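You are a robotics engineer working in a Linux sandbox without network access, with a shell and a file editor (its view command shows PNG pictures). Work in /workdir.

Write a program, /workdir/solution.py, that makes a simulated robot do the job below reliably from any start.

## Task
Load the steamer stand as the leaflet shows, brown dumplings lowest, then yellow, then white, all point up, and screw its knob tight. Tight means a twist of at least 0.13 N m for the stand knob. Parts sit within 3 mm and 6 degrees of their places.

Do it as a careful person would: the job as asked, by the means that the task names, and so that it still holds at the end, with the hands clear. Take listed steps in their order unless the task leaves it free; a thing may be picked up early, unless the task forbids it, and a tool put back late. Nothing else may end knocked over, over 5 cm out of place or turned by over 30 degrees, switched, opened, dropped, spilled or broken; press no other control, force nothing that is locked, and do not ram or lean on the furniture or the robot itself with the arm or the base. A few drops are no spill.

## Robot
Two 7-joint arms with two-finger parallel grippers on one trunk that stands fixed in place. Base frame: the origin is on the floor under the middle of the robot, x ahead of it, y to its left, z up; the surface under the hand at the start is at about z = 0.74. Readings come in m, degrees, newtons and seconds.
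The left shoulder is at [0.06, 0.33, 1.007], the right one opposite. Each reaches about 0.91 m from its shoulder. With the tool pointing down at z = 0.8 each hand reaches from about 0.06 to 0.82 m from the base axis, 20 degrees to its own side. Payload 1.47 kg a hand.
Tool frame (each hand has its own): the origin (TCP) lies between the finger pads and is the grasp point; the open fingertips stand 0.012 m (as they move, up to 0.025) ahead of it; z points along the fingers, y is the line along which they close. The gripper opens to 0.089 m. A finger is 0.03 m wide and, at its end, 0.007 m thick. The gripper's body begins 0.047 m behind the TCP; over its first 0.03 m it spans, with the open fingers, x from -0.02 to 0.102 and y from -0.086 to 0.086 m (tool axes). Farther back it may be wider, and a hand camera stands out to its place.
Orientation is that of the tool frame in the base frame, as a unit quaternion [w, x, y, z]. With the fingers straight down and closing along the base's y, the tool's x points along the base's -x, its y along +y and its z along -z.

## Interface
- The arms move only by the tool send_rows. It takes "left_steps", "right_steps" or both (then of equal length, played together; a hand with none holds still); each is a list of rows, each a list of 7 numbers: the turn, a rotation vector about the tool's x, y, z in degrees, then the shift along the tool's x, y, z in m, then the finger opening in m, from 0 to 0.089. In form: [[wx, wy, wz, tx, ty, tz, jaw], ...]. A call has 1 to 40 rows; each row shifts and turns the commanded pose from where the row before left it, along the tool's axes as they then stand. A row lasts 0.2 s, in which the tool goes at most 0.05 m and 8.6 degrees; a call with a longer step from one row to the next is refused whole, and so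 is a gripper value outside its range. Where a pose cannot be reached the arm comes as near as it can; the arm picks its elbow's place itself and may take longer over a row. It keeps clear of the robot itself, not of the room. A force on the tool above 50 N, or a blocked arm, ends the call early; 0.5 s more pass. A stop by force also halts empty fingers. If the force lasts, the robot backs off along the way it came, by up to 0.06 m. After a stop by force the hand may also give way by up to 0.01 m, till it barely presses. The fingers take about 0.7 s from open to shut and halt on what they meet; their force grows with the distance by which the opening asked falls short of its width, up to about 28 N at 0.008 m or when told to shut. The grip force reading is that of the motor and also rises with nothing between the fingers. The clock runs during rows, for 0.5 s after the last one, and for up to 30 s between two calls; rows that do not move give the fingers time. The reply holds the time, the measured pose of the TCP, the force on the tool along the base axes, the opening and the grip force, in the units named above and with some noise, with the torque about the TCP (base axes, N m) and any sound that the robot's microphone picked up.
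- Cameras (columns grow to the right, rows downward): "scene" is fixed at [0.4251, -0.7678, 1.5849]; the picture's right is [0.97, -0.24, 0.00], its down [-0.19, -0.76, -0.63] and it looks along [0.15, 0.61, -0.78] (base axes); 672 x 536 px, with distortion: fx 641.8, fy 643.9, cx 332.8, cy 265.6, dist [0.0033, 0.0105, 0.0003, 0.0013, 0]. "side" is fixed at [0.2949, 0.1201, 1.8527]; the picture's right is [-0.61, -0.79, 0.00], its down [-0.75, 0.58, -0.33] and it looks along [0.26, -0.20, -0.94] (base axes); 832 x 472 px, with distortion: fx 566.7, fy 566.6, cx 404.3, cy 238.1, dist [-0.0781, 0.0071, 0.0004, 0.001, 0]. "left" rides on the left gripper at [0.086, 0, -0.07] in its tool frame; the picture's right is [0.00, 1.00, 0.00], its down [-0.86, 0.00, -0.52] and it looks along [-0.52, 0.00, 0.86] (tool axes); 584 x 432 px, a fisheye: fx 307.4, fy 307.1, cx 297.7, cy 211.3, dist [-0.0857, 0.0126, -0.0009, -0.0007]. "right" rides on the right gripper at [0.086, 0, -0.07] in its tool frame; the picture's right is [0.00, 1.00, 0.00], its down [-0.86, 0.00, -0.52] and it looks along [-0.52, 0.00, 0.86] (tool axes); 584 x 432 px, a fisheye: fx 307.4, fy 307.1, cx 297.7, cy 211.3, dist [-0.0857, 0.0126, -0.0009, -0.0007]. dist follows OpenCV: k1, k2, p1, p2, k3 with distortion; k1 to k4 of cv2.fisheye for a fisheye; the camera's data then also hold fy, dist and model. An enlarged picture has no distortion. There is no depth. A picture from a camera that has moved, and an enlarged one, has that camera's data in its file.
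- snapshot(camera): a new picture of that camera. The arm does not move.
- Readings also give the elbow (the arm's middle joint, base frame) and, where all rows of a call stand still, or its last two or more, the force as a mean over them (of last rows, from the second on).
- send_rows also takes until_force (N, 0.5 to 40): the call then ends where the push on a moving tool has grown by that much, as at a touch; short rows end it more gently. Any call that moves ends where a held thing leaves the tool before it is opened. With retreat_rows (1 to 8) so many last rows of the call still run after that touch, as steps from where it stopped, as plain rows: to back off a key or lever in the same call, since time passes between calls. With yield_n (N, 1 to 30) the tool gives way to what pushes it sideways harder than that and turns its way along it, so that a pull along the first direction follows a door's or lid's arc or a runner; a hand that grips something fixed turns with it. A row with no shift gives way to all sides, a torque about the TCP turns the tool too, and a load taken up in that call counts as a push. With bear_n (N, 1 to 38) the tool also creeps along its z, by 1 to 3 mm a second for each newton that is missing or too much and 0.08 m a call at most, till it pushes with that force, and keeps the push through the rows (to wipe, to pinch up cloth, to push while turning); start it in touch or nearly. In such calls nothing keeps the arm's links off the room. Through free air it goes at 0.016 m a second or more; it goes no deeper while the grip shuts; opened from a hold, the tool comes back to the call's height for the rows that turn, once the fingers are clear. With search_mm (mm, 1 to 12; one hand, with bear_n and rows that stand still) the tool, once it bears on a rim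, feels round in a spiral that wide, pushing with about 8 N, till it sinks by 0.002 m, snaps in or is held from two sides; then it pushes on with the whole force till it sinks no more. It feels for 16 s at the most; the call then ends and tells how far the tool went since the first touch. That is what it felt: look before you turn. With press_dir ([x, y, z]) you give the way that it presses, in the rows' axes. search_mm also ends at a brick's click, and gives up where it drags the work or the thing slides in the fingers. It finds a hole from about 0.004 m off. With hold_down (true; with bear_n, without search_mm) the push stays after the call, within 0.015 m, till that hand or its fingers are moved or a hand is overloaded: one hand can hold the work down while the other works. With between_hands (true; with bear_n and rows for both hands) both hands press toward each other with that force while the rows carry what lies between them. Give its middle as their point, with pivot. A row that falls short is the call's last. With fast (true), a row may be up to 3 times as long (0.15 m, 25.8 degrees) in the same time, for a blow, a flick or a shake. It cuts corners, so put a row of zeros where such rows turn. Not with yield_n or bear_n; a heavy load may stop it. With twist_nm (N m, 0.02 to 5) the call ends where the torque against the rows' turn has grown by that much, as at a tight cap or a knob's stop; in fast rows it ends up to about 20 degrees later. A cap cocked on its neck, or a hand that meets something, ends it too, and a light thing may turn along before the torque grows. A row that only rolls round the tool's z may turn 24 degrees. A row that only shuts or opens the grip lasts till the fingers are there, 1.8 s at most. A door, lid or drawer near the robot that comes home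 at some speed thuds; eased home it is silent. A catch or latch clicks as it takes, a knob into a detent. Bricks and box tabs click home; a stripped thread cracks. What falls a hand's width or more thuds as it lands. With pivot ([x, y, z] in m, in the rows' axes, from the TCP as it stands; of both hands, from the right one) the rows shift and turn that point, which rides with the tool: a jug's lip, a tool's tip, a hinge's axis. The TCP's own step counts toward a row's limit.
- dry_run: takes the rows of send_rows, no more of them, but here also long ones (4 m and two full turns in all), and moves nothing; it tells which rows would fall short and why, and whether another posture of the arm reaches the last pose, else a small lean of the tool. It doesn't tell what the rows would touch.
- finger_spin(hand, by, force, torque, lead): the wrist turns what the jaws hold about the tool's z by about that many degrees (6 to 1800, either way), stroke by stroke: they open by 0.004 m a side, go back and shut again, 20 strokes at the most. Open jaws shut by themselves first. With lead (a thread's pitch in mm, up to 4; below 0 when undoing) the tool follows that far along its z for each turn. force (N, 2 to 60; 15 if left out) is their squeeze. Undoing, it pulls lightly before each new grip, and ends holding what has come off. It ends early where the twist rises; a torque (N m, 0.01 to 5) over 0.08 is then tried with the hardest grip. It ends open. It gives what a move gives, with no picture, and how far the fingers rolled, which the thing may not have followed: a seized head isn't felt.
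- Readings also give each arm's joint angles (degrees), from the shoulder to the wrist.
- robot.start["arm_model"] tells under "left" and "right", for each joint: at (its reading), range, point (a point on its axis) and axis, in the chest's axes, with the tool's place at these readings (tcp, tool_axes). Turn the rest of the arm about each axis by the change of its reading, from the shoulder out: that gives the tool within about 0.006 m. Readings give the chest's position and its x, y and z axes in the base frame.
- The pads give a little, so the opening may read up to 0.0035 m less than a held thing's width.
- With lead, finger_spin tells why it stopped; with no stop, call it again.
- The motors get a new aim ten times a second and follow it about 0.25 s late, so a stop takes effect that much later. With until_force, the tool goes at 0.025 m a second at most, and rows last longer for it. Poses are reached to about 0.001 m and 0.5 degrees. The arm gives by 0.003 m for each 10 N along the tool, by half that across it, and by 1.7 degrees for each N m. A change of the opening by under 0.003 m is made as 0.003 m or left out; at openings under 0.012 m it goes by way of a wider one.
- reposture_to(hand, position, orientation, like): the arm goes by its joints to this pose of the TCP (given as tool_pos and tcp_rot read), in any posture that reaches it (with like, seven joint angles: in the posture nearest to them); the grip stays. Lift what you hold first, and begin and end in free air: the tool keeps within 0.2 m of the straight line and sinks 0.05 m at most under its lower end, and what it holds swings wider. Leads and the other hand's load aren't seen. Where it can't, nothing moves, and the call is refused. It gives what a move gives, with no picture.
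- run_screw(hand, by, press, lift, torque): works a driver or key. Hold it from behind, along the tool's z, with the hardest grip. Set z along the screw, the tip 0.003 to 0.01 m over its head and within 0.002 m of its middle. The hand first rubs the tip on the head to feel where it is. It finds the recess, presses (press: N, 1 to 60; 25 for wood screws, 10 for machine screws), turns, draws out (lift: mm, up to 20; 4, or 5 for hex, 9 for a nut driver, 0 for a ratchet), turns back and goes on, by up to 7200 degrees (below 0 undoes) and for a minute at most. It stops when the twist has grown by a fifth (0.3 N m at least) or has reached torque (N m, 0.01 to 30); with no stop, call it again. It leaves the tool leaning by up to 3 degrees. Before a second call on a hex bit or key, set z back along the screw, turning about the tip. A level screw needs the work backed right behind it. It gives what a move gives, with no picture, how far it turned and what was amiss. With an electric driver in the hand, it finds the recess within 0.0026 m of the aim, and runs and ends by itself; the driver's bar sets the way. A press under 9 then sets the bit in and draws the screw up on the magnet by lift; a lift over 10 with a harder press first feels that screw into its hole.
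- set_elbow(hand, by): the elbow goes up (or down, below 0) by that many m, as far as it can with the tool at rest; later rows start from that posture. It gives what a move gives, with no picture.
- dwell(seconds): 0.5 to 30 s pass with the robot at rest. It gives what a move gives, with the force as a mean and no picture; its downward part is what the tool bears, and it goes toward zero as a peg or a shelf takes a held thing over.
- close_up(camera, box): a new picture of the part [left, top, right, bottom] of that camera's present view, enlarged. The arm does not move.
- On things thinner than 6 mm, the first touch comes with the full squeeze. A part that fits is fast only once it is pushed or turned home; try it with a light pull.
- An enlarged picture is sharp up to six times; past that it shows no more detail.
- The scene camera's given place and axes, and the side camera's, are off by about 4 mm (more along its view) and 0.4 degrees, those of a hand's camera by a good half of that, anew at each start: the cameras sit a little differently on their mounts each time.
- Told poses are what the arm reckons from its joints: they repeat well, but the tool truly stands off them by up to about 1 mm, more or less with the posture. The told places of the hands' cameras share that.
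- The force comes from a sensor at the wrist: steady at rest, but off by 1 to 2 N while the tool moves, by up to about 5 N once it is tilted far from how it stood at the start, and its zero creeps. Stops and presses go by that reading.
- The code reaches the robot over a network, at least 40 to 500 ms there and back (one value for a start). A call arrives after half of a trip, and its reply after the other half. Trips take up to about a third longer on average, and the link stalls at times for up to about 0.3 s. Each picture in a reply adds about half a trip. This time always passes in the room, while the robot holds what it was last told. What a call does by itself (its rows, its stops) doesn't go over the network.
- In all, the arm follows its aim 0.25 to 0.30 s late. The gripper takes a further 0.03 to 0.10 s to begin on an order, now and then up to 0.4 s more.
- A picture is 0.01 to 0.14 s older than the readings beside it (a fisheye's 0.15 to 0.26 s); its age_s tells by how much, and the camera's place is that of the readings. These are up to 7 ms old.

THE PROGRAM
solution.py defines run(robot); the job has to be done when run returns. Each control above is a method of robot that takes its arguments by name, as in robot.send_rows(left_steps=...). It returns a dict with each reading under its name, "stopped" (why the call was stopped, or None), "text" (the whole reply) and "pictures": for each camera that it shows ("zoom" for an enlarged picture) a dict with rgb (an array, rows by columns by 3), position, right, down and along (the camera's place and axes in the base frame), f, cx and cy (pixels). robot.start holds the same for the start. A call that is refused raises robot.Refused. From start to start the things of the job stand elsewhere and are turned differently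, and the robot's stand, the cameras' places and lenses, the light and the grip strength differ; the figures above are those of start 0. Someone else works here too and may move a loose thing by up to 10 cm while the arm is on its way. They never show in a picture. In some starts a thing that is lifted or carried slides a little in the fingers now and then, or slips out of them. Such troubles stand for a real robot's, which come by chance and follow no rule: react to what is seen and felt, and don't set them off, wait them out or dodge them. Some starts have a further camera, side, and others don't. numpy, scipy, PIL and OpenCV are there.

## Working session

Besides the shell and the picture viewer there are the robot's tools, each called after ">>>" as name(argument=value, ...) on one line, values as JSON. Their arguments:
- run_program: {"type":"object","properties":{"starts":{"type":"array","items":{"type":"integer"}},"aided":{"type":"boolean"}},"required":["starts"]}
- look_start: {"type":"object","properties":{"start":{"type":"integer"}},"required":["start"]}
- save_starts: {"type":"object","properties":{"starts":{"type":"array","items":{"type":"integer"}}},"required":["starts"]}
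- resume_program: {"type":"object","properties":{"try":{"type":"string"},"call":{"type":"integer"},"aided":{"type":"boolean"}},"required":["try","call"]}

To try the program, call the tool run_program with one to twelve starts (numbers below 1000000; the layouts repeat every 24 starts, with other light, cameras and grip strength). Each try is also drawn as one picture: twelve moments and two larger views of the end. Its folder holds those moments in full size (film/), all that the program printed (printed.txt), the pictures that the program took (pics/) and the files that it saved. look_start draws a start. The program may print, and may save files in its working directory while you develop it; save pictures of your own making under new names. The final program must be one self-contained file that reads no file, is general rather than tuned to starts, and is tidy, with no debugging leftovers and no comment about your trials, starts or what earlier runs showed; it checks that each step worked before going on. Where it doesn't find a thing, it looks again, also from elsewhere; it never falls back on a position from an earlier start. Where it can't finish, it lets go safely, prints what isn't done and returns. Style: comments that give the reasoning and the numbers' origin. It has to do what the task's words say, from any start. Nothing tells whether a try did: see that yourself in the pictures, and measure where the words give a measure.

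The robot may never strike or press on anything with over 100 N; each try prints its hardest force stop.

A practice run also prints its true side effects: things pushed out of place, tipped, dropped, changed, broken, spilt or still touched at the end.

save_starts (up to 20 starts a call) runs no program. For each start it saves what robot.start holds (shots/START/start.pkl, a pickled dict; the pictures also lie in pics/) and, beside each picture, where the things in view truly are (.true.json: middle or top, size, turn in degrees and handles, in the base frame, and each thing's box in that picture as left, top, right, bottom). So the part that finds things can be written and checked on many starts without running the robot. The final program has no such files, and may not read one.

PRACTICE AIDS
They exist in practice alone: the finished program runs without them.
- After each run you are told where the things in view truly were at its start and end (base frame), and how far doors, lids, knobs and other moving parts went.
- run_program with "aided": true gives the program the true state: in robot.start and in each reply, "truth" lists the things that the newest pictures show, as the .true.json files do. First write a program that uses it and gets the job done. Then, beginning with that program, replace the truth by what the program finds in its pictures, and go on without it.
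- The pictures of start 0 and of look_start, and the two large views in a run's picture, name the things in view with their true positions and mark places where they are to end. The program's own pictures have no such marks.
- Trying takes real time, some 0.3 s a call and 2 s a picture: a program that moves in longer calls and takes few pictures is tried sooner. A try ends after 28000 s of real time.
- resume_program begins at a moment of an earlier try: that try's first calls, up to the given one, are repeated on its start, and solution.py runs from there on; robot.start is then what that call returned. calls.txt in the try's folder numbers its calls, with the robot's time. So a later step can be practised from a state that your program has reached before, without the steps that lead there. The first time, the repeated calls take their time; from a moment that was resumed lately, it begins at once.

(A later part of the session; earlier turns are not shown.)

```bash
cd /workdir; ls; cat build.sh; wc -l src/*.py
```

```text
all.py
build.sh
dev.py
ed.py
exp
harness.pk
harness.py
kin.py
lib0.py
m.py
m1.png
m2.png
mkscenes.py
mont.py
o.png
o2.png
o3.png
o4.png
old
pics
rect.py
runs
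scenes.pk
sets.pkl
shots
solution.py
src
start0
t1.py
t10.py
t11.py
t12.py
t2.py
t20.py
t21.pkl
t21.py
t22.py
t23.py
t24.py
t25.py
t26.py
t27.py
t28.py
t29.py
t3.py
t4.py
t5.py
t6.py
t7.py
t8.py
t9.py
#!/bin/sh
cd /workdir; cat src/a_head.py src/b_view.py src/c_find.py src/d_scene.py src/d_arm.py src/e_job.py > all.py
if [ "$1" = dev ]; then cat all.py exp/log.py > solution.py; else grep -v '^ *self\.log(\|^ *log\.[a-z]* = ' all.py > solution.py; fi
[ -n "$2" ] && cat $2 >> solution.py
python3 -c "import ast;ast.parse(open('solution.py').read())"; wc -l solution.py
  138 src/a_head.py
  147 src/b_view.py
  267 src/c_find.py
  238 src/d_arm.py
  165 src/d_scene.py
  512 src/e_job.py
 1467 total
```

```bash
cd /workdir; cat src/a_head.py src/d_arm.py
```

```text
"""Loads the steamer stand and screws its knob tight."""
from dataclasses import dataclass, field, replace
from functools import lru_cache
from itertools import islice, product

import cv2
import numpy as np
from scipy import ndimage
from scipy.optimize import least_squares
from scipy.spatial.distance import cdist
from scipy.spatial.transform import Rotation
from scipy.stats import siegelslopes

MM = 0.001
UP = np.array([0.0, 0.0, 1.0])
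OPEN = 0.089

# Heights, measured in pictures and by touch; they belong to the table and the steamer.
TABLE, TRAY, RIM = 0.740, 0.744, 0.752      # the table, a tray's floor, a tray's rim
BOSS, ROD_TOP = 0.754, 0.899                # where the first plate rests, where the rod ends
STOREY = 0.044                              # a plate and a sleeve, 22 mm each
FACE = 0.012                                # a plate's face over its underside
CUP_OUT, CUP_DEPTH = 0.0375, 0.0095         # a cup's distance from the rod, and its depth
KNOB_REST = 0.891                           # the knob's underside as it sits on the thread's start
HOVER = 0.045 * UP                          # from a grip to where the hand is clear of the parts
COLOURS = ("brown", "yellow", "white")
NAMES = {"plate": "plate", "sleeve": "sleeve", "knob": "knob", **{colour: colour + " dumpling" for colour in COLOURS}}


@dataclass
class Shape:
    profile: tuple  # the outline as (radius, height) in mm, from the underside up
    grip: float     # how far over the underside the pads' low corners go
    width: float    # the opening that is read while it is held
    jaw: float      # the opening to ask for
    tilts: tuple    # the angles at which it can come to rest on a level surface
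    sure: float     # the least score of a close look from above while it stands upright


# A dumpling is widest 6 mm over its underside and narrows from there on, so the pads have to
# reach below that. An opening of 29 mm holds it with 1 to 3 N, well under the 7 N that dent.
DUMPLING = Shape(((12, 0), (15.8, 6), (14.8, 14), (9, 21), (1, 31.5)), 0.0015, 0.0297, 0.029, (0, 59, 99, 130), 0.2)
SHAPES = {"plate": Shape(((65, 0), (65, 15), (8, 15), (8, 22)), 0.0135, 0.0156, 0, (0,), 0),    # held by its hub
          "sleeve": Shape(((8, 0), (8, 22)), 0.006, 0.0156, 0, (0, 90), 0.5),
          "knob": Shape(((14.7, 0), (14.7, 23), (12, 28)), 0.008, 0.030, 0, (0, 90, 180), 0.4),
          **dict.fromkeys(COLOURS, DUMPLING)}


def heading(degrees):
    """The level unit vector(s) at that angle from the base's x axis."""
    a = np.radians(degrees)
    return np.stack([np.cos(a), np.sin(a), 0 * a], -1)


def leaning(tilt, azimuth):
    """The unit vector that leans by tilt from the vertical toward azimuth."""
    return heading(azimuth) * np.sin(np.radians(tilt)) + UP * np.cos(np.radians(tilt))


def bearing(vector):
    return float(np.degrees(np.arctan2(vector[1], vector[0])))


def wrap(degrees, period=360):
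    return (degrees + period / 2) % period - period / 2


def at_height(point, z):
    return np.array([point[0], point[1], z])


def apart(a, b):
    """Level distance between points."""
    return np.linalg.norm((np.asarray(a)[..., :2] - np.asarray(b)[..., :2]), axis=-1)


def turn(degrees):
    """The matrix of a rotation vector in degrees."""
    return Rotation.from_rotvec(np.radians(degrees)).as_matrix()


def turn_between(start, end):
    """The rotation vector, in degrees and in start's axes, that leads to end."""
    return np.degrees(Rotation.from_matrix(start.T @ end).as_rotvec())


def upright(axis):
    """The least rotation that stands an axis upright."""
    return turn(tilt_of(axis) * heading(bearing(axis) - 90))


def tilt_of(axis):
    return float(np.degrees(np.arctan2(np.hypot(axis[0], axis[1]), axis[2])))


def tool_axes(azimuth, lean=45):
    """Fingers leaning from the vertical toward azimuth, closing level, the camera on top."""
    along = leaning(180 - lean, azimuth)
    across = heading(azimuth - 90)
    return np.column_stack([np.cross(across, along), across, along])


def finger_reach(gap):
    """How far the fingertips stand ahead of the TCP: they swing on 55 mm links, from
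    12 mm when open to 25 mm when nearly shut."""
    return np.sqrt(0.055 ** 2 - ((gap - 0.018) / 2) ** 2) - 0.030


def corner_pose(point, azimuth, gap, lean=45):
    """The pose (TCP, axes) with the pads' low corners either side of point.

    Leaning 45 degrees, the hand reaches into a cup beside the rod and in among the
    dumplings, and its camera looks straight down on what it holds.
    """
    axes = tool_axes(azimuth, lean)
    return point - axes @ (-0.015, 0, finger_reach(gap)), axes


def moved(pose, by):
    return pose[0] + by, pose[1]


def over(pose, floor, gap):
    """The pose, raised if need be till the fingertips are 1.2 mm over the height floor."""
    corners = np.array(list(product((-0.015, 0.015), (-gap / 2 - 0.008, gap / 2 + 0.008), [finger_reach(gap)])))
    return moved(pose, max(0, floor + 0.0012 - (pose[0] + corners @ pose[1].T)[:, 2].min()) * UP)


def hand_boxes(gap):
    """The hand as boxes (low corner, high corner) in the tool frame, measured in pictures."""
    g, z = gap / 2 / MM, finger_reach(gap) / MM
    boxes = [((-22, -55, -170), (28, 55, -47)),     # body
             ((-56, -25, -121), (-22, 25, -83)),    # block under the body
             ((77, -13, -100), (111, 13, -67))]     # camera
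    for x, y0, y1, z0, z1 in ((15, g, g + 8, z - 13, z), (15, g, g + 14, z - 40, z - 13),
                              (20, g, g + 42, -65, z - 40)):
        boxes += [((-x, y0, z0), (x, y1, z1)), ((-x, -y1, z0), (x, -y0, z1))]
    return np.array(boxes) * MM


class Stuck(Exception):
    """The job cannot go on."""


class Mishap(Exception):
    """A step went wrong in a way that another look and another try may mend."""


def between(start, end, step, angle, least=1):
    """The poses that divide the straight way from start to end, the last being end."""
    spin = turn_between(start[1], end[1])
    count = max(int(max(np.linalg.norm(end[0] - start[0]) / step, np.linalg.norm(spin) / angle) + 1), least)
    return [(start[0] + share * (end[0] - start[0]), start[1] @ turn(share * spin))
            for share in np.arange(1, count + 1) / count]


@lru_cache
def hand_points(gap):
    """The hand's faces as balls (x, y, z, radius) so close that the rod cannot pass between."""
    found = []
    for low, high in hand_boxes(gap):
        step, radius = (0.003, 0) if min(high - low) < 0.02 else (0.01, 0.005)
        low, high = low + 0.6 * radius, high - 0.6 * radius
        grid = np.stack(np.meshgrid(*[np.linspace(a, b, int((b - a) / step) + 2) for a, b in zip(low, high)]), -1)
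        found.append(np.insert(grid[((grid == low) | (grid == high)).any(-1)], 3, radius, axis=1))
    return np.vstack(found)


class Chain:
    """Foresees an arm's joint angles, for many postures at once.

    The robot follows a straight way with the least turn of its joints. Where the upper arm
    is upright and the hand in line with the forearm, as they tend to be over this table,
    that can spin the shoulder to its end, and then the arm shakes hard.
    """

    def __init__(self, model, chest):
        self.at, self.axes, self.tool = np.array(model["at"]), np.array(model["axis"]), np.transpose(model["tool_axes"])
        self.points, self.tcp = np.add(model["point"], chest), np.add(model["tcp"], chest)
        self.sense = np.sign(self.axes[0, 2])    # one arm counts its turns backward

    def step(self, joints, pose):
        """The joints after a step of Newton's method toward a pose, and how far off they were."""
        rot, shift, axes, points = np.eye(3)[None], np.zeros((len(joints), 3)), [], []
        for axis, point, change in zip(self.axes, self.points, (joints - self.at).T):
            points.append(shift + rot @ point)
            rot = rot @ turn(change[:, None] * axis)
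            axes.append(rot @ axis)
            shift = points[-1] - rot @ point
        tcp = shift + rot @ self.tcp
        error = np.c_[pose[0] - tcp, Rotation.from_matrix(pose[1] @ (rot @ self.tool).transpose(0, 2, 1)).as_rotvec()]
        effect = np.concatenate([np.cross(axes, tcp - points), axes], 2).transpose(1, 0, 2)
        off = np.linalg.norm(error, axis=1)
        damping = (1e-5 + off ** 2)[:, None, None] * np.eye(6)
        change = effect @ np.linalg.solve(effect.transpose(0, 2, 1) @ effect + damping, error[..., None])
        return joints + np.degrees(change[..., 0]), off

    def follow(self, joints, poses):
        """The postures along the straight ways through these poses."""
        found = [np.atleast_2d(joints)]
        for start, end in zip(poses, poses[1:]):
            for pose in between(start, end, 0.008, 2):
                found.append(self.step(self.step(found[-1], pose)[0], pose)[0])
        return np.array(found)

    def twist(self, joints, poses):
        """How far any joint that turns a link about itself gets; they all end at 175 degrees."""
        return abs(self.follow(joints, poses)[..., ::2]).max()

    def posture_for(self, poses):
        """The posture at the first pose from which the way through the others is the calmest."""
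        first = self.sense * bearing(poses[0][0] - self.points[0])
        joints = np.array([(first - elbow, 15 * lean, elbow, 130, wrist, bend, -wrist) for elbow, lean, (wrist, bend) in
                           product((-60, -30, 0, 30, 60), (-1, 1), ((0, -15), (-70, 25), (0, 25), (70, 25)))], float)
        for _ in range(25):
            joints, off = self.step(joints, poses[0])
        paths = self.follow(joints, poses)
        cost = np.linalg.norm(np.diff(paths, axis=0), axis=2).sum(0) / 3 + abs(paths[..., ::2]).max((0, 2))
        return joints[np.argmin(cost + abs(paths[-1, :, 2]) + 1e4 * off)]


class Arm:
    """One arm with its gripper and camera."""

    def __init__(self, robot, side):
        self.robot, self.side = robot, side
        self.note(robot.start)
        self.chain = Chain(robot.start["arm_model"][side], robot.start["chest position"])
        self.shoulder = self.chain.points[0]
        self.jaw = min(self.gap, OPEN)
        self.mount = None
        self.load = None    # the held part, in the tool frame
        self.source = None  # the pose in which it was picked up

    def note(self, reply):
        w, x, y, z = reply[self.side + "_tcp_rot"]
        self.axes = Rotation.from_quat([x, y, z, w]).as_matrix()
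        self.tcp = np.array(reply[self.side + "_tool_pos"])
        self.force = np.array(reply[self.side + "_wrist_force"])
        self.torque = np.array(reply[self.side + "_wrist_torque"])
        self.gap = reply[self.side + "_finger_gap"]
        self.squeeze = reply[self.side + "_finger_force"]
        self.joints = reply[self.side + "_joint angles"]
        self.reply = reply
        return reply

    @property
    def pose(self):
        return self.tcp, self.axes

    @property
    def azimuth(self):
        return bearing(self.axes[:, 1]) + 90

    def rows(self, poses, step, angle):
        rows, last = [], self.pose
        for goal in poses:
            if rows and np.allclose(goal[0], last[0]) and np.allclose(goal[1], last[1]):
                continue
            for pose in between(last, goal, step, angle):
                rows.append([*turn_between(last[1], pose[1]), *last[1].T @ (pose[0] - last[0]), self.jaw])
                last = pose
            rows.append([0, 0, 0, 0, 0, 0, self.jaw])    # so that the corner is not cut
        return [[float(value) for value in row] for row in rows]

    def send(self, rows, **limits):
        """Plays rows; tells whether they all ran."""
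        for first in range(0, len(rows), 40):
            if self.note(self.robot.send_rows(**{self.side + "_steps": rows[first:first + 40]}, **limits))["stopped"]:
                return False
        return True

    def move(self, *poses, step=0.04, **limits):
        """Goes straight from pose to pose and lets the arm settle; tells whether it got there."""
        rows = self.rows(poses, step, 8)
        return self.send(rows + rows[-1:], **limits) and np.linalg.norm(self.tcp - poses[-1][0]) < 0.008

    def go(self, *poses, **options):
        if not self.move(*poses, **options):
            raise Mishap(f"the {self.side} hand did not get through ({self.reply['stopped'] or 'out of reach'})")

    def reaches(self, *poses):
        reply = self.robot.dry_run(**{self.side + "_steps": self.rows(poses, 0.2, 45)})
        return not any("would fall short" in key for key in reply)

    def grip(self, jaw):
        self.jaw = jaw
        self.send([[0, 0, 0, 0, 0, 0, jaw]])

    def roll(self, degrees, rate, lead=0, **limits):
        """Turns about the tool's axis, rate degrees a row, going lead along it in all."""
        count = int(abs(degrees) / rate) + 1
        return self.send([[0, 0, float(degrees / count), 0, 0, float(lead / count), self.jaw]] * count, **limits)

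    def press(self, depth, degrees=0):
        """A short step along and about the tool's axis, with still rows for a steady reading."""
        self.send([[0, 0, degrees / 2, 0, 0, depth / 2, self.jaw]] * 2 + [[0, 0, 0, 0, 0, 0, self.jaw]] * 2)

    @property
    def rolled(self):
        """The last joint's angle, growing as a right-hand screw is driven."""
        return self.chain.sense * self.joints[6]

    def reposture(self, pose, *onward):
        """Goes to a pose by the joints, into a good posture for the way on from there."""
        x, y, z, w = Rotation.from_matrix(pose[1]).as_quat().tolist()
        self.note(self.robot.reposture_to(hand=self.side, position=pose[0].tolist(), orientation=[w, x, y, z],
                                          like=self.chain.posture_for([pose, *onward]).tolist()))

    def wrist(self, pose):
        """The wrist joint lies 0.247 behind the TCP and 0.076 off the tool's axis, toward
        the shoulder (from the arm model); it gets 0.642 from the shoulder at most."""
        along = pose[1][:, 2]
        back = pose[0] - 0.247 * along
        side = self.shoulder - back
        side -= along * (side @ along)
        return back + 0.076 * side / np.linalg.norm(side)

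    def strain(self, pose):
        """0 while the arm is comfortable, 1 where it is stretched or folded to its limit."""
        span = np.linalg.norm(self.wrist(pose) - self.shoulder)
        return max(0, (span - 0.595) / 0.047, (0.25 - span) / 0.08)

    def balls(self, pose, gap, load=None):
        """The hand, the wrist, the forearm's end and the load as balls, for clearance()."""
        tcp, axes = pose
        hand = hand_points(round(gap, 3))
        wrist = self.wrist(pose)
        joints = np.vstack([np.linspace(tcp - 0.19 * axes[:, 2], tcp - 0.27 * axes[:, 2], 3),
                            np.linspace(wrist, (wrist + self.shoulder) / 2 + 0.05 * UP, 6)])
        found = [np.column_stack([tcp + hand[:, :3] @ axes.T, hand[:, 3]]), np.column_stack([joints, np.full(9, 0.055)])]
        if load:
            ring = tcp + axes @ load.foot + 0.008 * UP + max(load.radius - 0.01, 0) * heading(np.arange(0, 360, 10))
            found.append(np.column_stack([ring, np.full(len(ring), 0.012)]))
        return np.vstack(found)

    def calibrate(self, picture):
        """Fits the camera's mount to a picture of the open fingers; tells whether it could."""
        self.lens, self.mount_axes = picture, self.axes.T @ camera_axes(picture)
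        self.told = self.axes.T @ (picture["position"] - self.tcp)
        self.mount = fit_mount(View(picture, self.told, self.mount_axes), self.gap)
        return self.mount is not None

    def look(self, point, half):
        """An enlarged view of what lies within about half of point."""
        wide = View(self.lens, self.tcp + self.axes @ self.mount, self.axes @ self.mount_axes)
        size = self.lens["rgb"].shape[1::-1]
        reach = np.clip(self.lens["f"] * np.arctan(half / np.linalg.norm(point - wide.place)), 40, 200)
        middle = np.clip(wide.pixels(point), reach, np.array(size) - reach)
        box = [int(v) for v in (*middle - reach, *middle + reach)]
        picture = self.robot.close_up(camera=self.side, box=box)["pictures"]["zoom"]
        self.axes = camera_axes(picture) @ self.mount_axes.T    # newer and finer than the readings
        self.tcp = picture["position"] - self.axes @ self.told
        view = View(picture, self.tcp + self.axes @ self.mount, camera_axes(picture), point)
        view.hide_hand(self.tcp, self.axes, self.gap)
        return view

    def take(self, part):
        """Notes where a part, given in the base frame, sits in the hand."""
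        self.load = Part(part.kind, self.axes.T @ (part.foot - self.tcp), axis=self.axes.T @ part.axis,
                         cup=part.cup - self.azimuth)

    def held(self):
        """The held part in the base frame."""
        return Part(self.load.kind, self.tcp + self.axes @ self.load.foot, axis=self.axes @ self.load.axis,
                    cup=self.load.cup + self.azimuth)

    def holding(self, foot, azimuth):
        """The pose in which the held part stands upright with its underside at foot."""
        axes = tool_axes(azimuth)
        axes = upright(axes @ self.load.axis) @ axes
        return foot - axes @ self.load.foot, axes

    def holds(self):
        """A dumpling hardly keeps the fingers from their aim, but it loads their motor."""
        return self.gap > self.load.shape.width - 0.004 and self.squeeze > 0.35
```

```bash
cd /workdir; sed -n 1,420p src/e_job.py
```

```text
class Job:
    def __init__(self, robot):
        self.robot = robot
        self.arms = self.left, self.right = Arm(robot, "left"), Arm(robot, "right")
        self.busy = None    # the arm that is not parked
        self.scene = None
        self.failures = 0   # of the present step
        self.dice = np.random.default_rng(0)

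    # Getting about

    def routes(self, arm, goal):
        """The ways to a pose that clear everything and seem within reach, the lowest first:
        up, across and down, if need be by way of a point nearer the robot."""
        obstacles = self.scene.obstacles() if self.scene else np.zeros((0, 4))
        start, gap = arm.pose, max(arm.gap, arm.jaw)
        if clearance(arm.balls(goal, arm.jaw, arm.load), obstacles) < -0.002:
            return
        strain = max(0.9, arm.strain(start), arm.strain(goal)) + 0.01
        for z, back in product(np.arange(min(start[0][2], goal[0][2]), 1.12, 0.02), (0, 0.05, 0.1, 0.15)):
            first, last = ((at_height(tcp, max(z, tcp[2])), axes) for tcp, axes in (start, goal))
            middle = moved(between(first, last, np.inf, np.inf, 2)[0], (-back, 0, 0))
            poses = [first] + between(first, middle, 0.015, 5) + between(middle, last, 0.015, 5)
            if (all(arm.strain(pose) < strain for pose in poses) and
                    all(clearance(arm.balls(pose, gap, arm.load), obstacles) > 0.01 for pose in poses)):
                yield [first, middle, last, goal] if back else [first, last, goal]

    def try_routes(self, arm, goal, *onward, twist=160):
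        """Takes the first route that the joints can follow, also on from the goal; tells whether there was one."""
        for route in islice(self.routes(arm, goal), 8):
            if arm.chain.twist(arm.joints, [arm.pose, *route, *onward]) < twist and arm.reaches(*route):
                arm.go(*route)
                return True
        return False

    def aloft(self, arm, pose):
        """A pose near the given one that is in easy reach, clear of the leaflet and so high over
        the rod that a move by the joints, which may sink by 5 cm, passes over everything."""
        way = pose[0] - arm.shoulder
        return at_height(arm.shoulder + min(apart(way, 0 * way), 0.66) * heading(bearing(way)), 1.02), pose[1]

    def rise(self, arm):
        if arm.tcp[2] < 1 and not self.try_routes(arm, self.aloft(arm, arm.pose), twist=175):
            arm.go(moved(arm.pose, 0.04 * UP), self.aloft(arm, arm.pose), step=0.01)

    def travel(self, arm, goal, *onward):
        """Goes to a pose on straight ways; if these twist the arm, first by the joints to above it."""
        self.use(arm)
        if not self.try_routes(arm, goal, *onward, twist=TW[bool(arm.load)]):
            self.rise(arm)
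            arm.reposture(self.aloft(arm, goal), goal, *onward)
            if not self.try_routes(arm, goal, *onward):
                raise Mishap(f"the {arm.side} hand finds no free way")

    def park(self, arm):
        side = np.sign(arm.shoulder[1])
        self.rise(arm)
        arm.reposture((np.array([0.48, 0.48 * side, 1.02]), tool_axes(20 * side, 35)))

    def use(self, arm):
        """Only one arm is over the table's middle at a time."""
        if self.busy not in (None, arm):
            self.park(self.busy)
        self.busy = arm

    def best_way(self, ways, floor, room, without=None):
        """Of (arm, poses, gap, cost, answer), the cost and the answer of the way that is the
        least strained and the nearest to having that much room from all that is over floor."""
        obstacles = self.scene.obstacles(without)
        obstacles = obstacles[obstacles[:, 3] > floor + 0.0005]
        best = (np.inf, None)
        for arm, poses, gap, cost, answer in ways:
            swing = wrap(bearing(poses[0][1][:, 1]) + 90 - bearing(poses[0][0] - arm.shoulder))
            strain = max(map(arm.strain, poses))
            cost += (swing / 60) ** 2 + 2 * strain ** 2
            cost += max(self.failures - 1, 0) * 0.5 * self.dice.random()    # not the same way that failed twice
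            if strain < 1 and cost < best[0]:
                free = min(clearance(arm.balls(pose, gap, arm.load), obstacles) for pose in poses)
                cost += 6 * max(0, 1 - free / room) ** 2
                if free > -0.001 and cost < best[0]:
                    best = (cost, answer)
        return best

    # Looking

    def survey(self):
        """Looks down on the whole table with both hands."""
        views = []
        for arm, rows in ((self.left, (0.45, 0.66)), (self.right, (0.44, 0.55, 0.66))):
            self.use(arm)
            self.park(arm)
            side, arm.jaw = np.sign(arm.shoulder[1]), OPEN
            for x, y in [(x, 0.36) for x in rows] + [(x, 0.12) for x in rows[::-1]]:
                self.travel(arm, (np.array([x, y * side, 1.01]), tool_axes(0, 30)))
                if arm.mount is not None or arm.calibrate(self.robot.snapshot(camera=arm.side)["pictures"][arm.side]):
                    views.append(arm.look(np.array([x + 0.12, y * side, TRAY]), 0.18))
        self.scene = self.scene or Scene(views)
        if not self.scene.read(views):
            raise Mishap("the stand is not in sight")
        self.log("survey", self.scene.stand, [(part.kind[0], part.foot[:2], part.score) for part in self.scene.parts])

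    def see_stack(self, arm):
        """Finds the top plate from close by."""
        middle = at_height(self.scene.stand, self.scene.face)
        if not self.scene.find_stack([Patch(arm.look(middle - 0.02 * heading(arm.azimuth), 0.1), middle, 0.09)]):
            raise Mishap("the top plate is not where it was")
        self.log("stack", self.scene.stand, self.scene.cup)

    def see_load(self, arm):
        """Measures how the held part sits in the fingers, since it may have slid."""
        held = arm.held()
        seen = find_near(arm.look(held.middle, held.radius + 0.015), held, 0.012)
        self.log("load", arm.gap, arm.squeeze, held, seen)
        if seen is None or not arm.holds():
            raise Mishap(f"the {NAMES[held.kind]} is not seen in the fingers")
        if held.shape is DUMPLING and tilt_of(seen.axis) < 4:    # no more than the error of its measure
            seen.axis = held.axis
        arm.take(seen)

    def look_down_on_stack(self, arm):
        arm.jaw = 0.08
        self.travel(arm, corner_pose(at_height(self.scene.stand, ROD_TOP + 0.04), bearing(self.scene.stand - arm.shoulder), 0.03))
        self.see_stack(arm)

    def look_round(self, arm, part):
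        """Views of a part from its left, from above and from its right."""
        azimuth, views = bearing(part.foot - arm.shoulder), []
        self.use(arm)
        arm.jaw = 0.08
        for back, aside in ((0.13, 0.17), (0.03, 0), (0.13, -0.17)):
            place = at_height(part.foot + aside * heading(azimuth + 90), 0.95)
            if any(self.try_routes(arm, (place - (back + more) * heading(azimuth), tool_axes(azimuth, 35))) for more in (0, 0.1)):
                views.append(arm.look(part.middle, 0.06))
        return [view for view in views if not self.scene.hidden(view, at_height(part.middle, part.rings()[..., 2].min()))]

    def seated(self, arm, colour, cup):
        """Whether a dumpling stands point up in the cup, whose flat bottom gives it 2.5 mm of play."""
        place = self.scene.cups()[cup]
        seen = find_near(arm.look(place + 0.01 * UP, 0.04), Part(colour, place), 0.012)
        self.log("placed", seen, seen and seen.foot - place)
        return seen is not None and apart(seen.foot, place) < 0.004 and tilt_of(seen.axis) < 6

    # Picking up and putting down

    def grip_pose(self, part, azimuth, lean):
        tcp, axes = corner_pose(part.shape.grip * UP, azimuth, part.shape.width, lean)
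        tip = upright(part.axis).T
        return part.foot + tip @ tcp, tip @ axes

    def plan_grip(self, part):
        """The cost of picking a part up, and the best (arm, azimuth, lean)."""
        ways = []
        for arm, lean, swing in product(self.arms, (45, 55), sorted(range(-90, 91, 10), key=abs)):
            azimuth = bearing(part.foot - arm.shoulder) + swing
            cost = 1.5 * (lean != 45) + 6 * ((arm is self.left) != (part.kind == "plate"))
            if part.kind == "plate":    # it has to be turned to the stand's cups, too
                to_stand = bearing(self.scene.stand - arm.shoulder)
                cost += (wrap(azimuth + self.scene.cup - part.cup - to_stand, 120) / 60) ** 2
            pose = self.grip_pose(part, azimuth, lean)
            ways.append((arm, [pose, moved(pose, HOVER)], part.shape.width + 0.016, cost, (arm, azimuth, lean)))
        return self.best_way(ways, part.foot[2] + part.shape.grip, 0.008, part)

    def settle(self, part):
        """Puts a part on the surface under it, unless it plainly lies askew or higher."""
        floor = self.scene.floor(part.foot)
        if tilt_of(part.axis) < 5 and part.foot[2] - floor[2] < 0.005:
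            part.foot, part.axis = floor, UP

    def fetch(self, kind):
        """Gives an arm that holds a part of that kind."""
        scene = self.scene
        parts = [part for part in scene.parts if part.kind == kind]
        for part in parts:
            self.settle(part)
        plans = [(*self.plan_grip(part), part) for part in parts]
        cost, way, part = min(plans, key=lambda plan: plan[0] + 10 * max(0, 0.45 - scene.trust(plan[2]))
                              - 300 * max(0, plan[2].foot[2] - TRAY), default=(0, None, None))
        if way is None:
            raise Mishap(f"no {NAMES[kind]} is in sight and in reach")
        arm, azimuth, lean = way
        self.log("fetch", part, cost, arm.side, azimuth, lean)
        arm.jaw = part.shape.width + 0.025
        short = 0.055 * (kind == "plate") * heading(azimuth)    # or the fingers would hide its holes
        pose = self.grip_pose(part, azimuth, lean)
        self.travel(arm, moved(pose, HOVER - short), moved(pose, HOVER), pose)
        seen = find_near(arm.look(part.middle, part.radius + 0.035), part, 0.015)
        self.log("examine", seen)
        if kind != "plate" and not (seen and seen.score > part.shape.sure and tilt_of(seen.axis) < 3):
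            seen = self.set_right(arm, part)
        if seen is None:
            scene.missed.append(part.foot)
            raise Mishap(f"the {NAMES[kind]} is not where it was seen")
        part.foot, part.cup, part.axis = seen.foot, seen.cup, seen.axis if kind == "plate" else UP
        self.settle(part)
        self.pick(arm, part, self.grip_pose(part, azimuth, lean))
        return arm

    def pick(self, arm, part, pose):
        """Takes hold of a part from just above it and lifts it."""
        opening = arm.jaw = part.shape.width + 0.014
        self.travel(arm, moved(pose, HOVER))
        arm.move(pose, step=0.005, until_force=4)
        self.log("lowered", arm.tcp - pose[0], arm.force)
        if np.linalg.norm(arm.tcp - pose[0]) < 0.003:
            arm.grip(part.shape.jaw)
        self.log("gripped", arm.tcp - pose[0], arm.gap, arm.squeeze)
        if abs(arm.gap - part.shape.width) > 0.004:
            arm.grip(opening)
            arm.move(moved(pose, HOVER), step=0.015)
            raise Mishap(f"the fingers did not get hold of the {NAMES[part.kind]}")
        arm.take(part)
        arm.source = arm.pose
        self.scene.take_away(part)
        arm.go(moved(pose, HOVER), step=0.015)

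    def let_go(self, arm, opening):
        arm.grip(arm.load.shape.width + opening)
        arm.load = None

    def put_down(self, arm, pose):
        """Sets the held part down among the loose ones."""
        kind = arm.load.kind
        self.travel(arm, moved(pose, HOVER))
        arm.move(pose, step=0.005, until_force=4)
        self.let_go(arm, 0.014)
        self.scene.loose[kind] += 1
        arm.go(moved(pose, HOVER), step=0.015)

    def empty_hands(self):
        """Puts back what is held; what has been lost counts as loose again, too."""
        for arm in self.arms:
            if arm.load and arm.holds():
                self.put_down(arm, arm.source)
            elif arm.load:
                self.scene.loose[arm.load.kind] += 1
                arm.load = None

    def plan_turn(self, part, floor):
        """How to take a part across its axis so that leaning the hand stands it up:
        (arm, pose, the lean at which to set it down). Between the leans of -35 and 65 degrees
        neither the camera nor the gripper's body comes lower than the fingertips."""
        ways, leans = [], range(-35, 66, 5)
        for arm, swing, lean in product(self.arms, range(-120, 121, 8), (-35, -25, 0, 25, 45, 55, 65)):
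            axes = tool_axes(bearing(part.foot - arm.shoulder) + swing, lean)
            axis = axes.T @ part.axis
            if abs(axis[1]) < (0.5 if part.shape is DUMPLING else 0.15):
                pose = part.foot + 0.01 * part.axis - (finger_reach(part.shape.width) - 0.009) * axes[:, 2], axes
                pose = over(pose, floor, part.shape.width)
                rest, last = min((tilt_of(tool_axes(0, last) @ axis), last) for last in leans)
                cost = min(rest, 70) / 8 + 30 * axis[1] ** 2 + 2 * (arm is self.left) + (last < 0)
                ways.append((arm, [pose, moved(pose, HOVER)], part.shape.width + 0.016, cost, (arm, pose, last)))
        return self.best_way(sorted(ways, key=lambda way: way[3]), floor, 0.005, part)[1]

    def plan_setting_down(self, arm, lean):
        """The pose in which the held part rests on a free spot, or None."""
        ways = []
        for (spot, cost), swing in product(self.scene.free_spots(), (0, -35, 35)):
            axes = tool_axes(bearing(spot - arm.shoulder) + swing, lean)
            pose = resting(arm.load.kind, spot, axes @ arm.load.axis).foot - axes @ arm.load.foot, axes
            pose = over(pose, spot[2], arm.gap)
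            ways.append((arm, [pose], arm.gap + 0.016, cost + 3 * apart(spot, arm.tcp), pose))
        return self.best_way(sorted(ways, key=lambda way: way[3]), TRAY, 0.015)[1]

    def set_right(self, arm, part):
        """Looks at a doubtful part from several sides. Gives it if it stands upright on the
        table after all, and None if it is not there. A part that is toppled, or astray on the
        plate, is stood on a free spot, and the step has to begin again."""
        scene = self.scene
        floors = scene.face - np.linspace(CUP_DEPTH, 0, 3) if scene.on_plate(part) else [scene.floor(part.middle)[2]]
        views = self.look_round(arm, part)
        seen = find_pose(views, part, floors) if views else None
        self.log("pose", seen, seen and bearing(seen.axis), len(views))
        if seen is None or (tilt_of(seen.axis) < 1 and not scene.on_plate(part)):
            return seen
        part.foot, part.axis = seen.foot, seen.axis
        way = self.plan_turn(part, floors[-1])
        if way is None:
            raise Mishap(f"a fallen {NAMES[part.kind]} is out of reach")
        arm, pose, lean = way
        self.log("turn", arm.side, bearing(pose[1][:, 1]) + 90, 180 - tilt_of(pose[1][:, 2]), lean)
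        self.pick(arm, part, pose)
        self.put_down(arm, self.plan_setting_down(arm, lean) or pose)
        raise Mishap(f"a fallen {NAMES[part.kind]} had to be set right")

    def clear_up(self):
        """Deals with the parts that have fallen onto the plate, or are known to lie."""
        scene, arm = self.scene, self.right
        for part in scene.parts:
            if part.kind != "plate" and (scene.on_plate(part) or tilt_of(part.axis) > 45):
                cup = int(apart(scene.cups(), part.middle).argmin()) if scene.plates else None
                if scene.on_plate(part) and part.kind == COLOURS[scene.plates - 1] and cup not in scene.filled:
                    self.look_down_on_stack(arm)
                    if self.seated(arm, part.kind, cup):
                        scene.take_away(part)
                        scene.filled.add(cup)
                        continue
                if self.set_right(arm, part) is None:
                    scene.missed.append(part.foot)
                    scene.seen.remove(part)

    # Loading the stand

    def thread(self, arm, azimuth, seat):
        """Lowers the held part over the rod till its underside rests at the height seat."""
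        scene = self.scene
        short = (arm.load.radius + 0.018) * heading(azimuth)    # so that the rod shows beyond it
        for _ in range(2):
            above = arm.holding(at_height(scene.stand, ROD_TOP + 0.016), azimuth)
            self.travel(arm, moved(above, -short), above, moved(above, (seat - ROD_TOP - 0.016) * UP))
            self.see_load(arm)
            if arm.load.kind == "plate":
                azimuth += wrap(scene.cup - arm.load.cup - azimuth, 120)
            top = at_height(scene.stand, ROD_TOP)
            top, score = find_rod(arm.look(top, 0.02), top, 0.008)
            self.log("rod", top - scene.stand, score)
            if score < 0.27:
                raise Mishap("the rod is not where it was")
            scene.stand = at_height(top, TABLE)
            above = arm.holding(top + 0.016 * UP, azimuth)
            arm.go(above, step=0.02)
            arm.go(moved(above, -0.008 * UP), step=0.005, until_force=8)    # takes out what the long step missed
            self.log("over", arm.tcp - above[0], turn_between(above[1], arm.axes))
            # A snug bore binds at 3 N now and then, so only 8 N count as a touch.
            arm.move(moved(arm.pose, (seat - 0.009 - arm.held().foot[2]) * UP), step=0.005, until_force=8)
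            early = arm.held().foot[2] - seat    # by as much as it has slid down in the fingers
            self.log("seat", early, arm.force, arm.gap)
            if not arm.holds():
                break
            if -0.005 < early < min(0.011, (ROD_TOP - seat) / 2):
                return
            arm.go((at_height(arm.tcp, above[0][2]), arm.axes), step=0.01)
        raise Mishap(f"the {NAMES[arm.load.kind]} did not go down the rod")

    def withdraw(self, arm):
        self.let_go(arm, 0.01)
        arm.move(moved(arm.pose, 0.01 * UP - 0.03 * arm.axes[:, 2]), step=0.015)

    def add_plate(self):
        scene = self.scene
        if not scene.plates:    # one cup toward the right shoulder puts all three in that hand's reach
            scene.cup = bearing(self.right.shoulder - scene.stand)
        arm = self.fetch("plate")
        # Up first: held by its short hub alone, it is not to pass low over the other plates.
        self.travel(arm, moved(arm.pose, (ROD_TOP + 0.016 - arm.held().foot[2]) * UP))
        straight = bearing(scene.stand - arm.shoulder)
        self.thread(arm, straight + wrap(scene.cup - arm.load.cup - straight, 120), BOSS + STOREY * scene.plates)
        # It may have turned in the fingers on its way down; the cups are to be one above another.
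        seen = find_near(arm.look(arm.held().middle, 0.08), arm.held(), 0.012)
        self.log("turned", seen and wrap(scene.cup - seen.cup, 120), seen)
        if seen and 1 < abs(error := wrap(scene.cup - seen.cup, 120)) < 20:
            rod, spin = arm.held().foot, turn(error * UP)
            arm.move((rod + spin @ (arm.tcp - rod) + 0.5 * MM * UP, spin @ arm.axes))
        scene.plates, scene.filled = scene.plates + 1, set()
        self.withdraw(arm)

    def cup_poses(self, arm, cup, azimuth):
        """For a held dumpling: as deep in a cup as the fingers can go, above that, and the way
        back to where the plate can be seen."""
        pose = over(arm.holding(self.scene.cups()[cup] + MM * UP, azimuth), self.scene.face, arm.gap)
        return [pose] + [moved(pose, 0.035 * UP - back * heading(azimuth)) for back in np.linspace(0, 0.05, 6)]

    def add_dumpling(self, colour):
        scene = self.scene
        arm = self.fetch(colour)
        cup = max({0, 1, 2} - scene.filled, key=lambda k: apart(scene.cups()[k], arm.shoulder))
        azimuths = bearing(scene.cups()[cup] - arm.shoulder) + np.array(sorted(range(-90, 91, 5), key=abs))
        cost, azimuth = self.best_way([(arm, self.cup_poses(arm, cup, azimuth), 0.036, 0, azimuth)
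                                       for azimuth in azimuths], scene.face, 0.0045)
        if azimuth is None:
            raise Mishap("a cup is out of reach")
        self.log("cup", cost, azimuth - azimuths[0], wrap(bearing(scene.stand - scene.cups()[cup]) - azimuth))
        pose, above, *_, before = self.cup_poses(arm, cup, azimuth)
        self.travel(arm, before, above, pose)
        self.see_load(arm)
        self.see_stack(arm)
        pose, above, *_, before = self.cup_poses(arm, cup, azimuth)
        arm.go(before, above, step=0.02)
        arm.move(pose, step=0.004, until_force=3)
        self.log("down", arm.tcp - pose[0], arm.gap, arm.squeeze)
        if np.linalg.norm(arm.tcp - pose[0]) > 0.008:
            raise Mishap("something is in the way to the cup")
        self.let_go(arm, 0.007)
        arm.move(above, step=0.01)
        if not self.seated(arm, colour, cup):
            scene.loose[colour] += 1
            raise Mishap(f"a {NAMES[colour]} does not sit right")
        scene.filled.add(cup)
        arm.go(before, step=0.02)

    def fill_plate(self, colour):
        scene = self.scene
        while len(scene.filled) < 3:
            self.add_dumpling(colour)
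            self.failures = 0
        self.look_down_on_stack(self.right)    # the last chance to mend what the next plate covers
        for cup in range(3):
            if not self.seated(self.right, colour, cup):
                scene.filled.remove(cup)
                scene.loose[colour] += 1
        if len(scene.filled) < 3:
            raise Mishap(f"a {NAMES[colour]} has been disturbed")

    def add_sleeve(self):
        arm = self.fetch("sleeve")
        self.thread(arm, bearing(self.scene.stand - arm.shoulder), self.scene.face + 0.010)
        self.withdraw(arm)

    def add_knob(self):
        if not self.scene.knob_on:
            arm = self.fetch("knob")
            self.thread(arm, bearing(self.scene.stand - arm.shoulder), KNOB_REST)
            self.withdraw(arm)
            self.scene.knob_on = True
        self.tighten(min(self.arms, key=lambda arm: apart(arm.shoulder, self.scene.stand)))

    # Screwing the knob down

    def tighten(self, arm):
```

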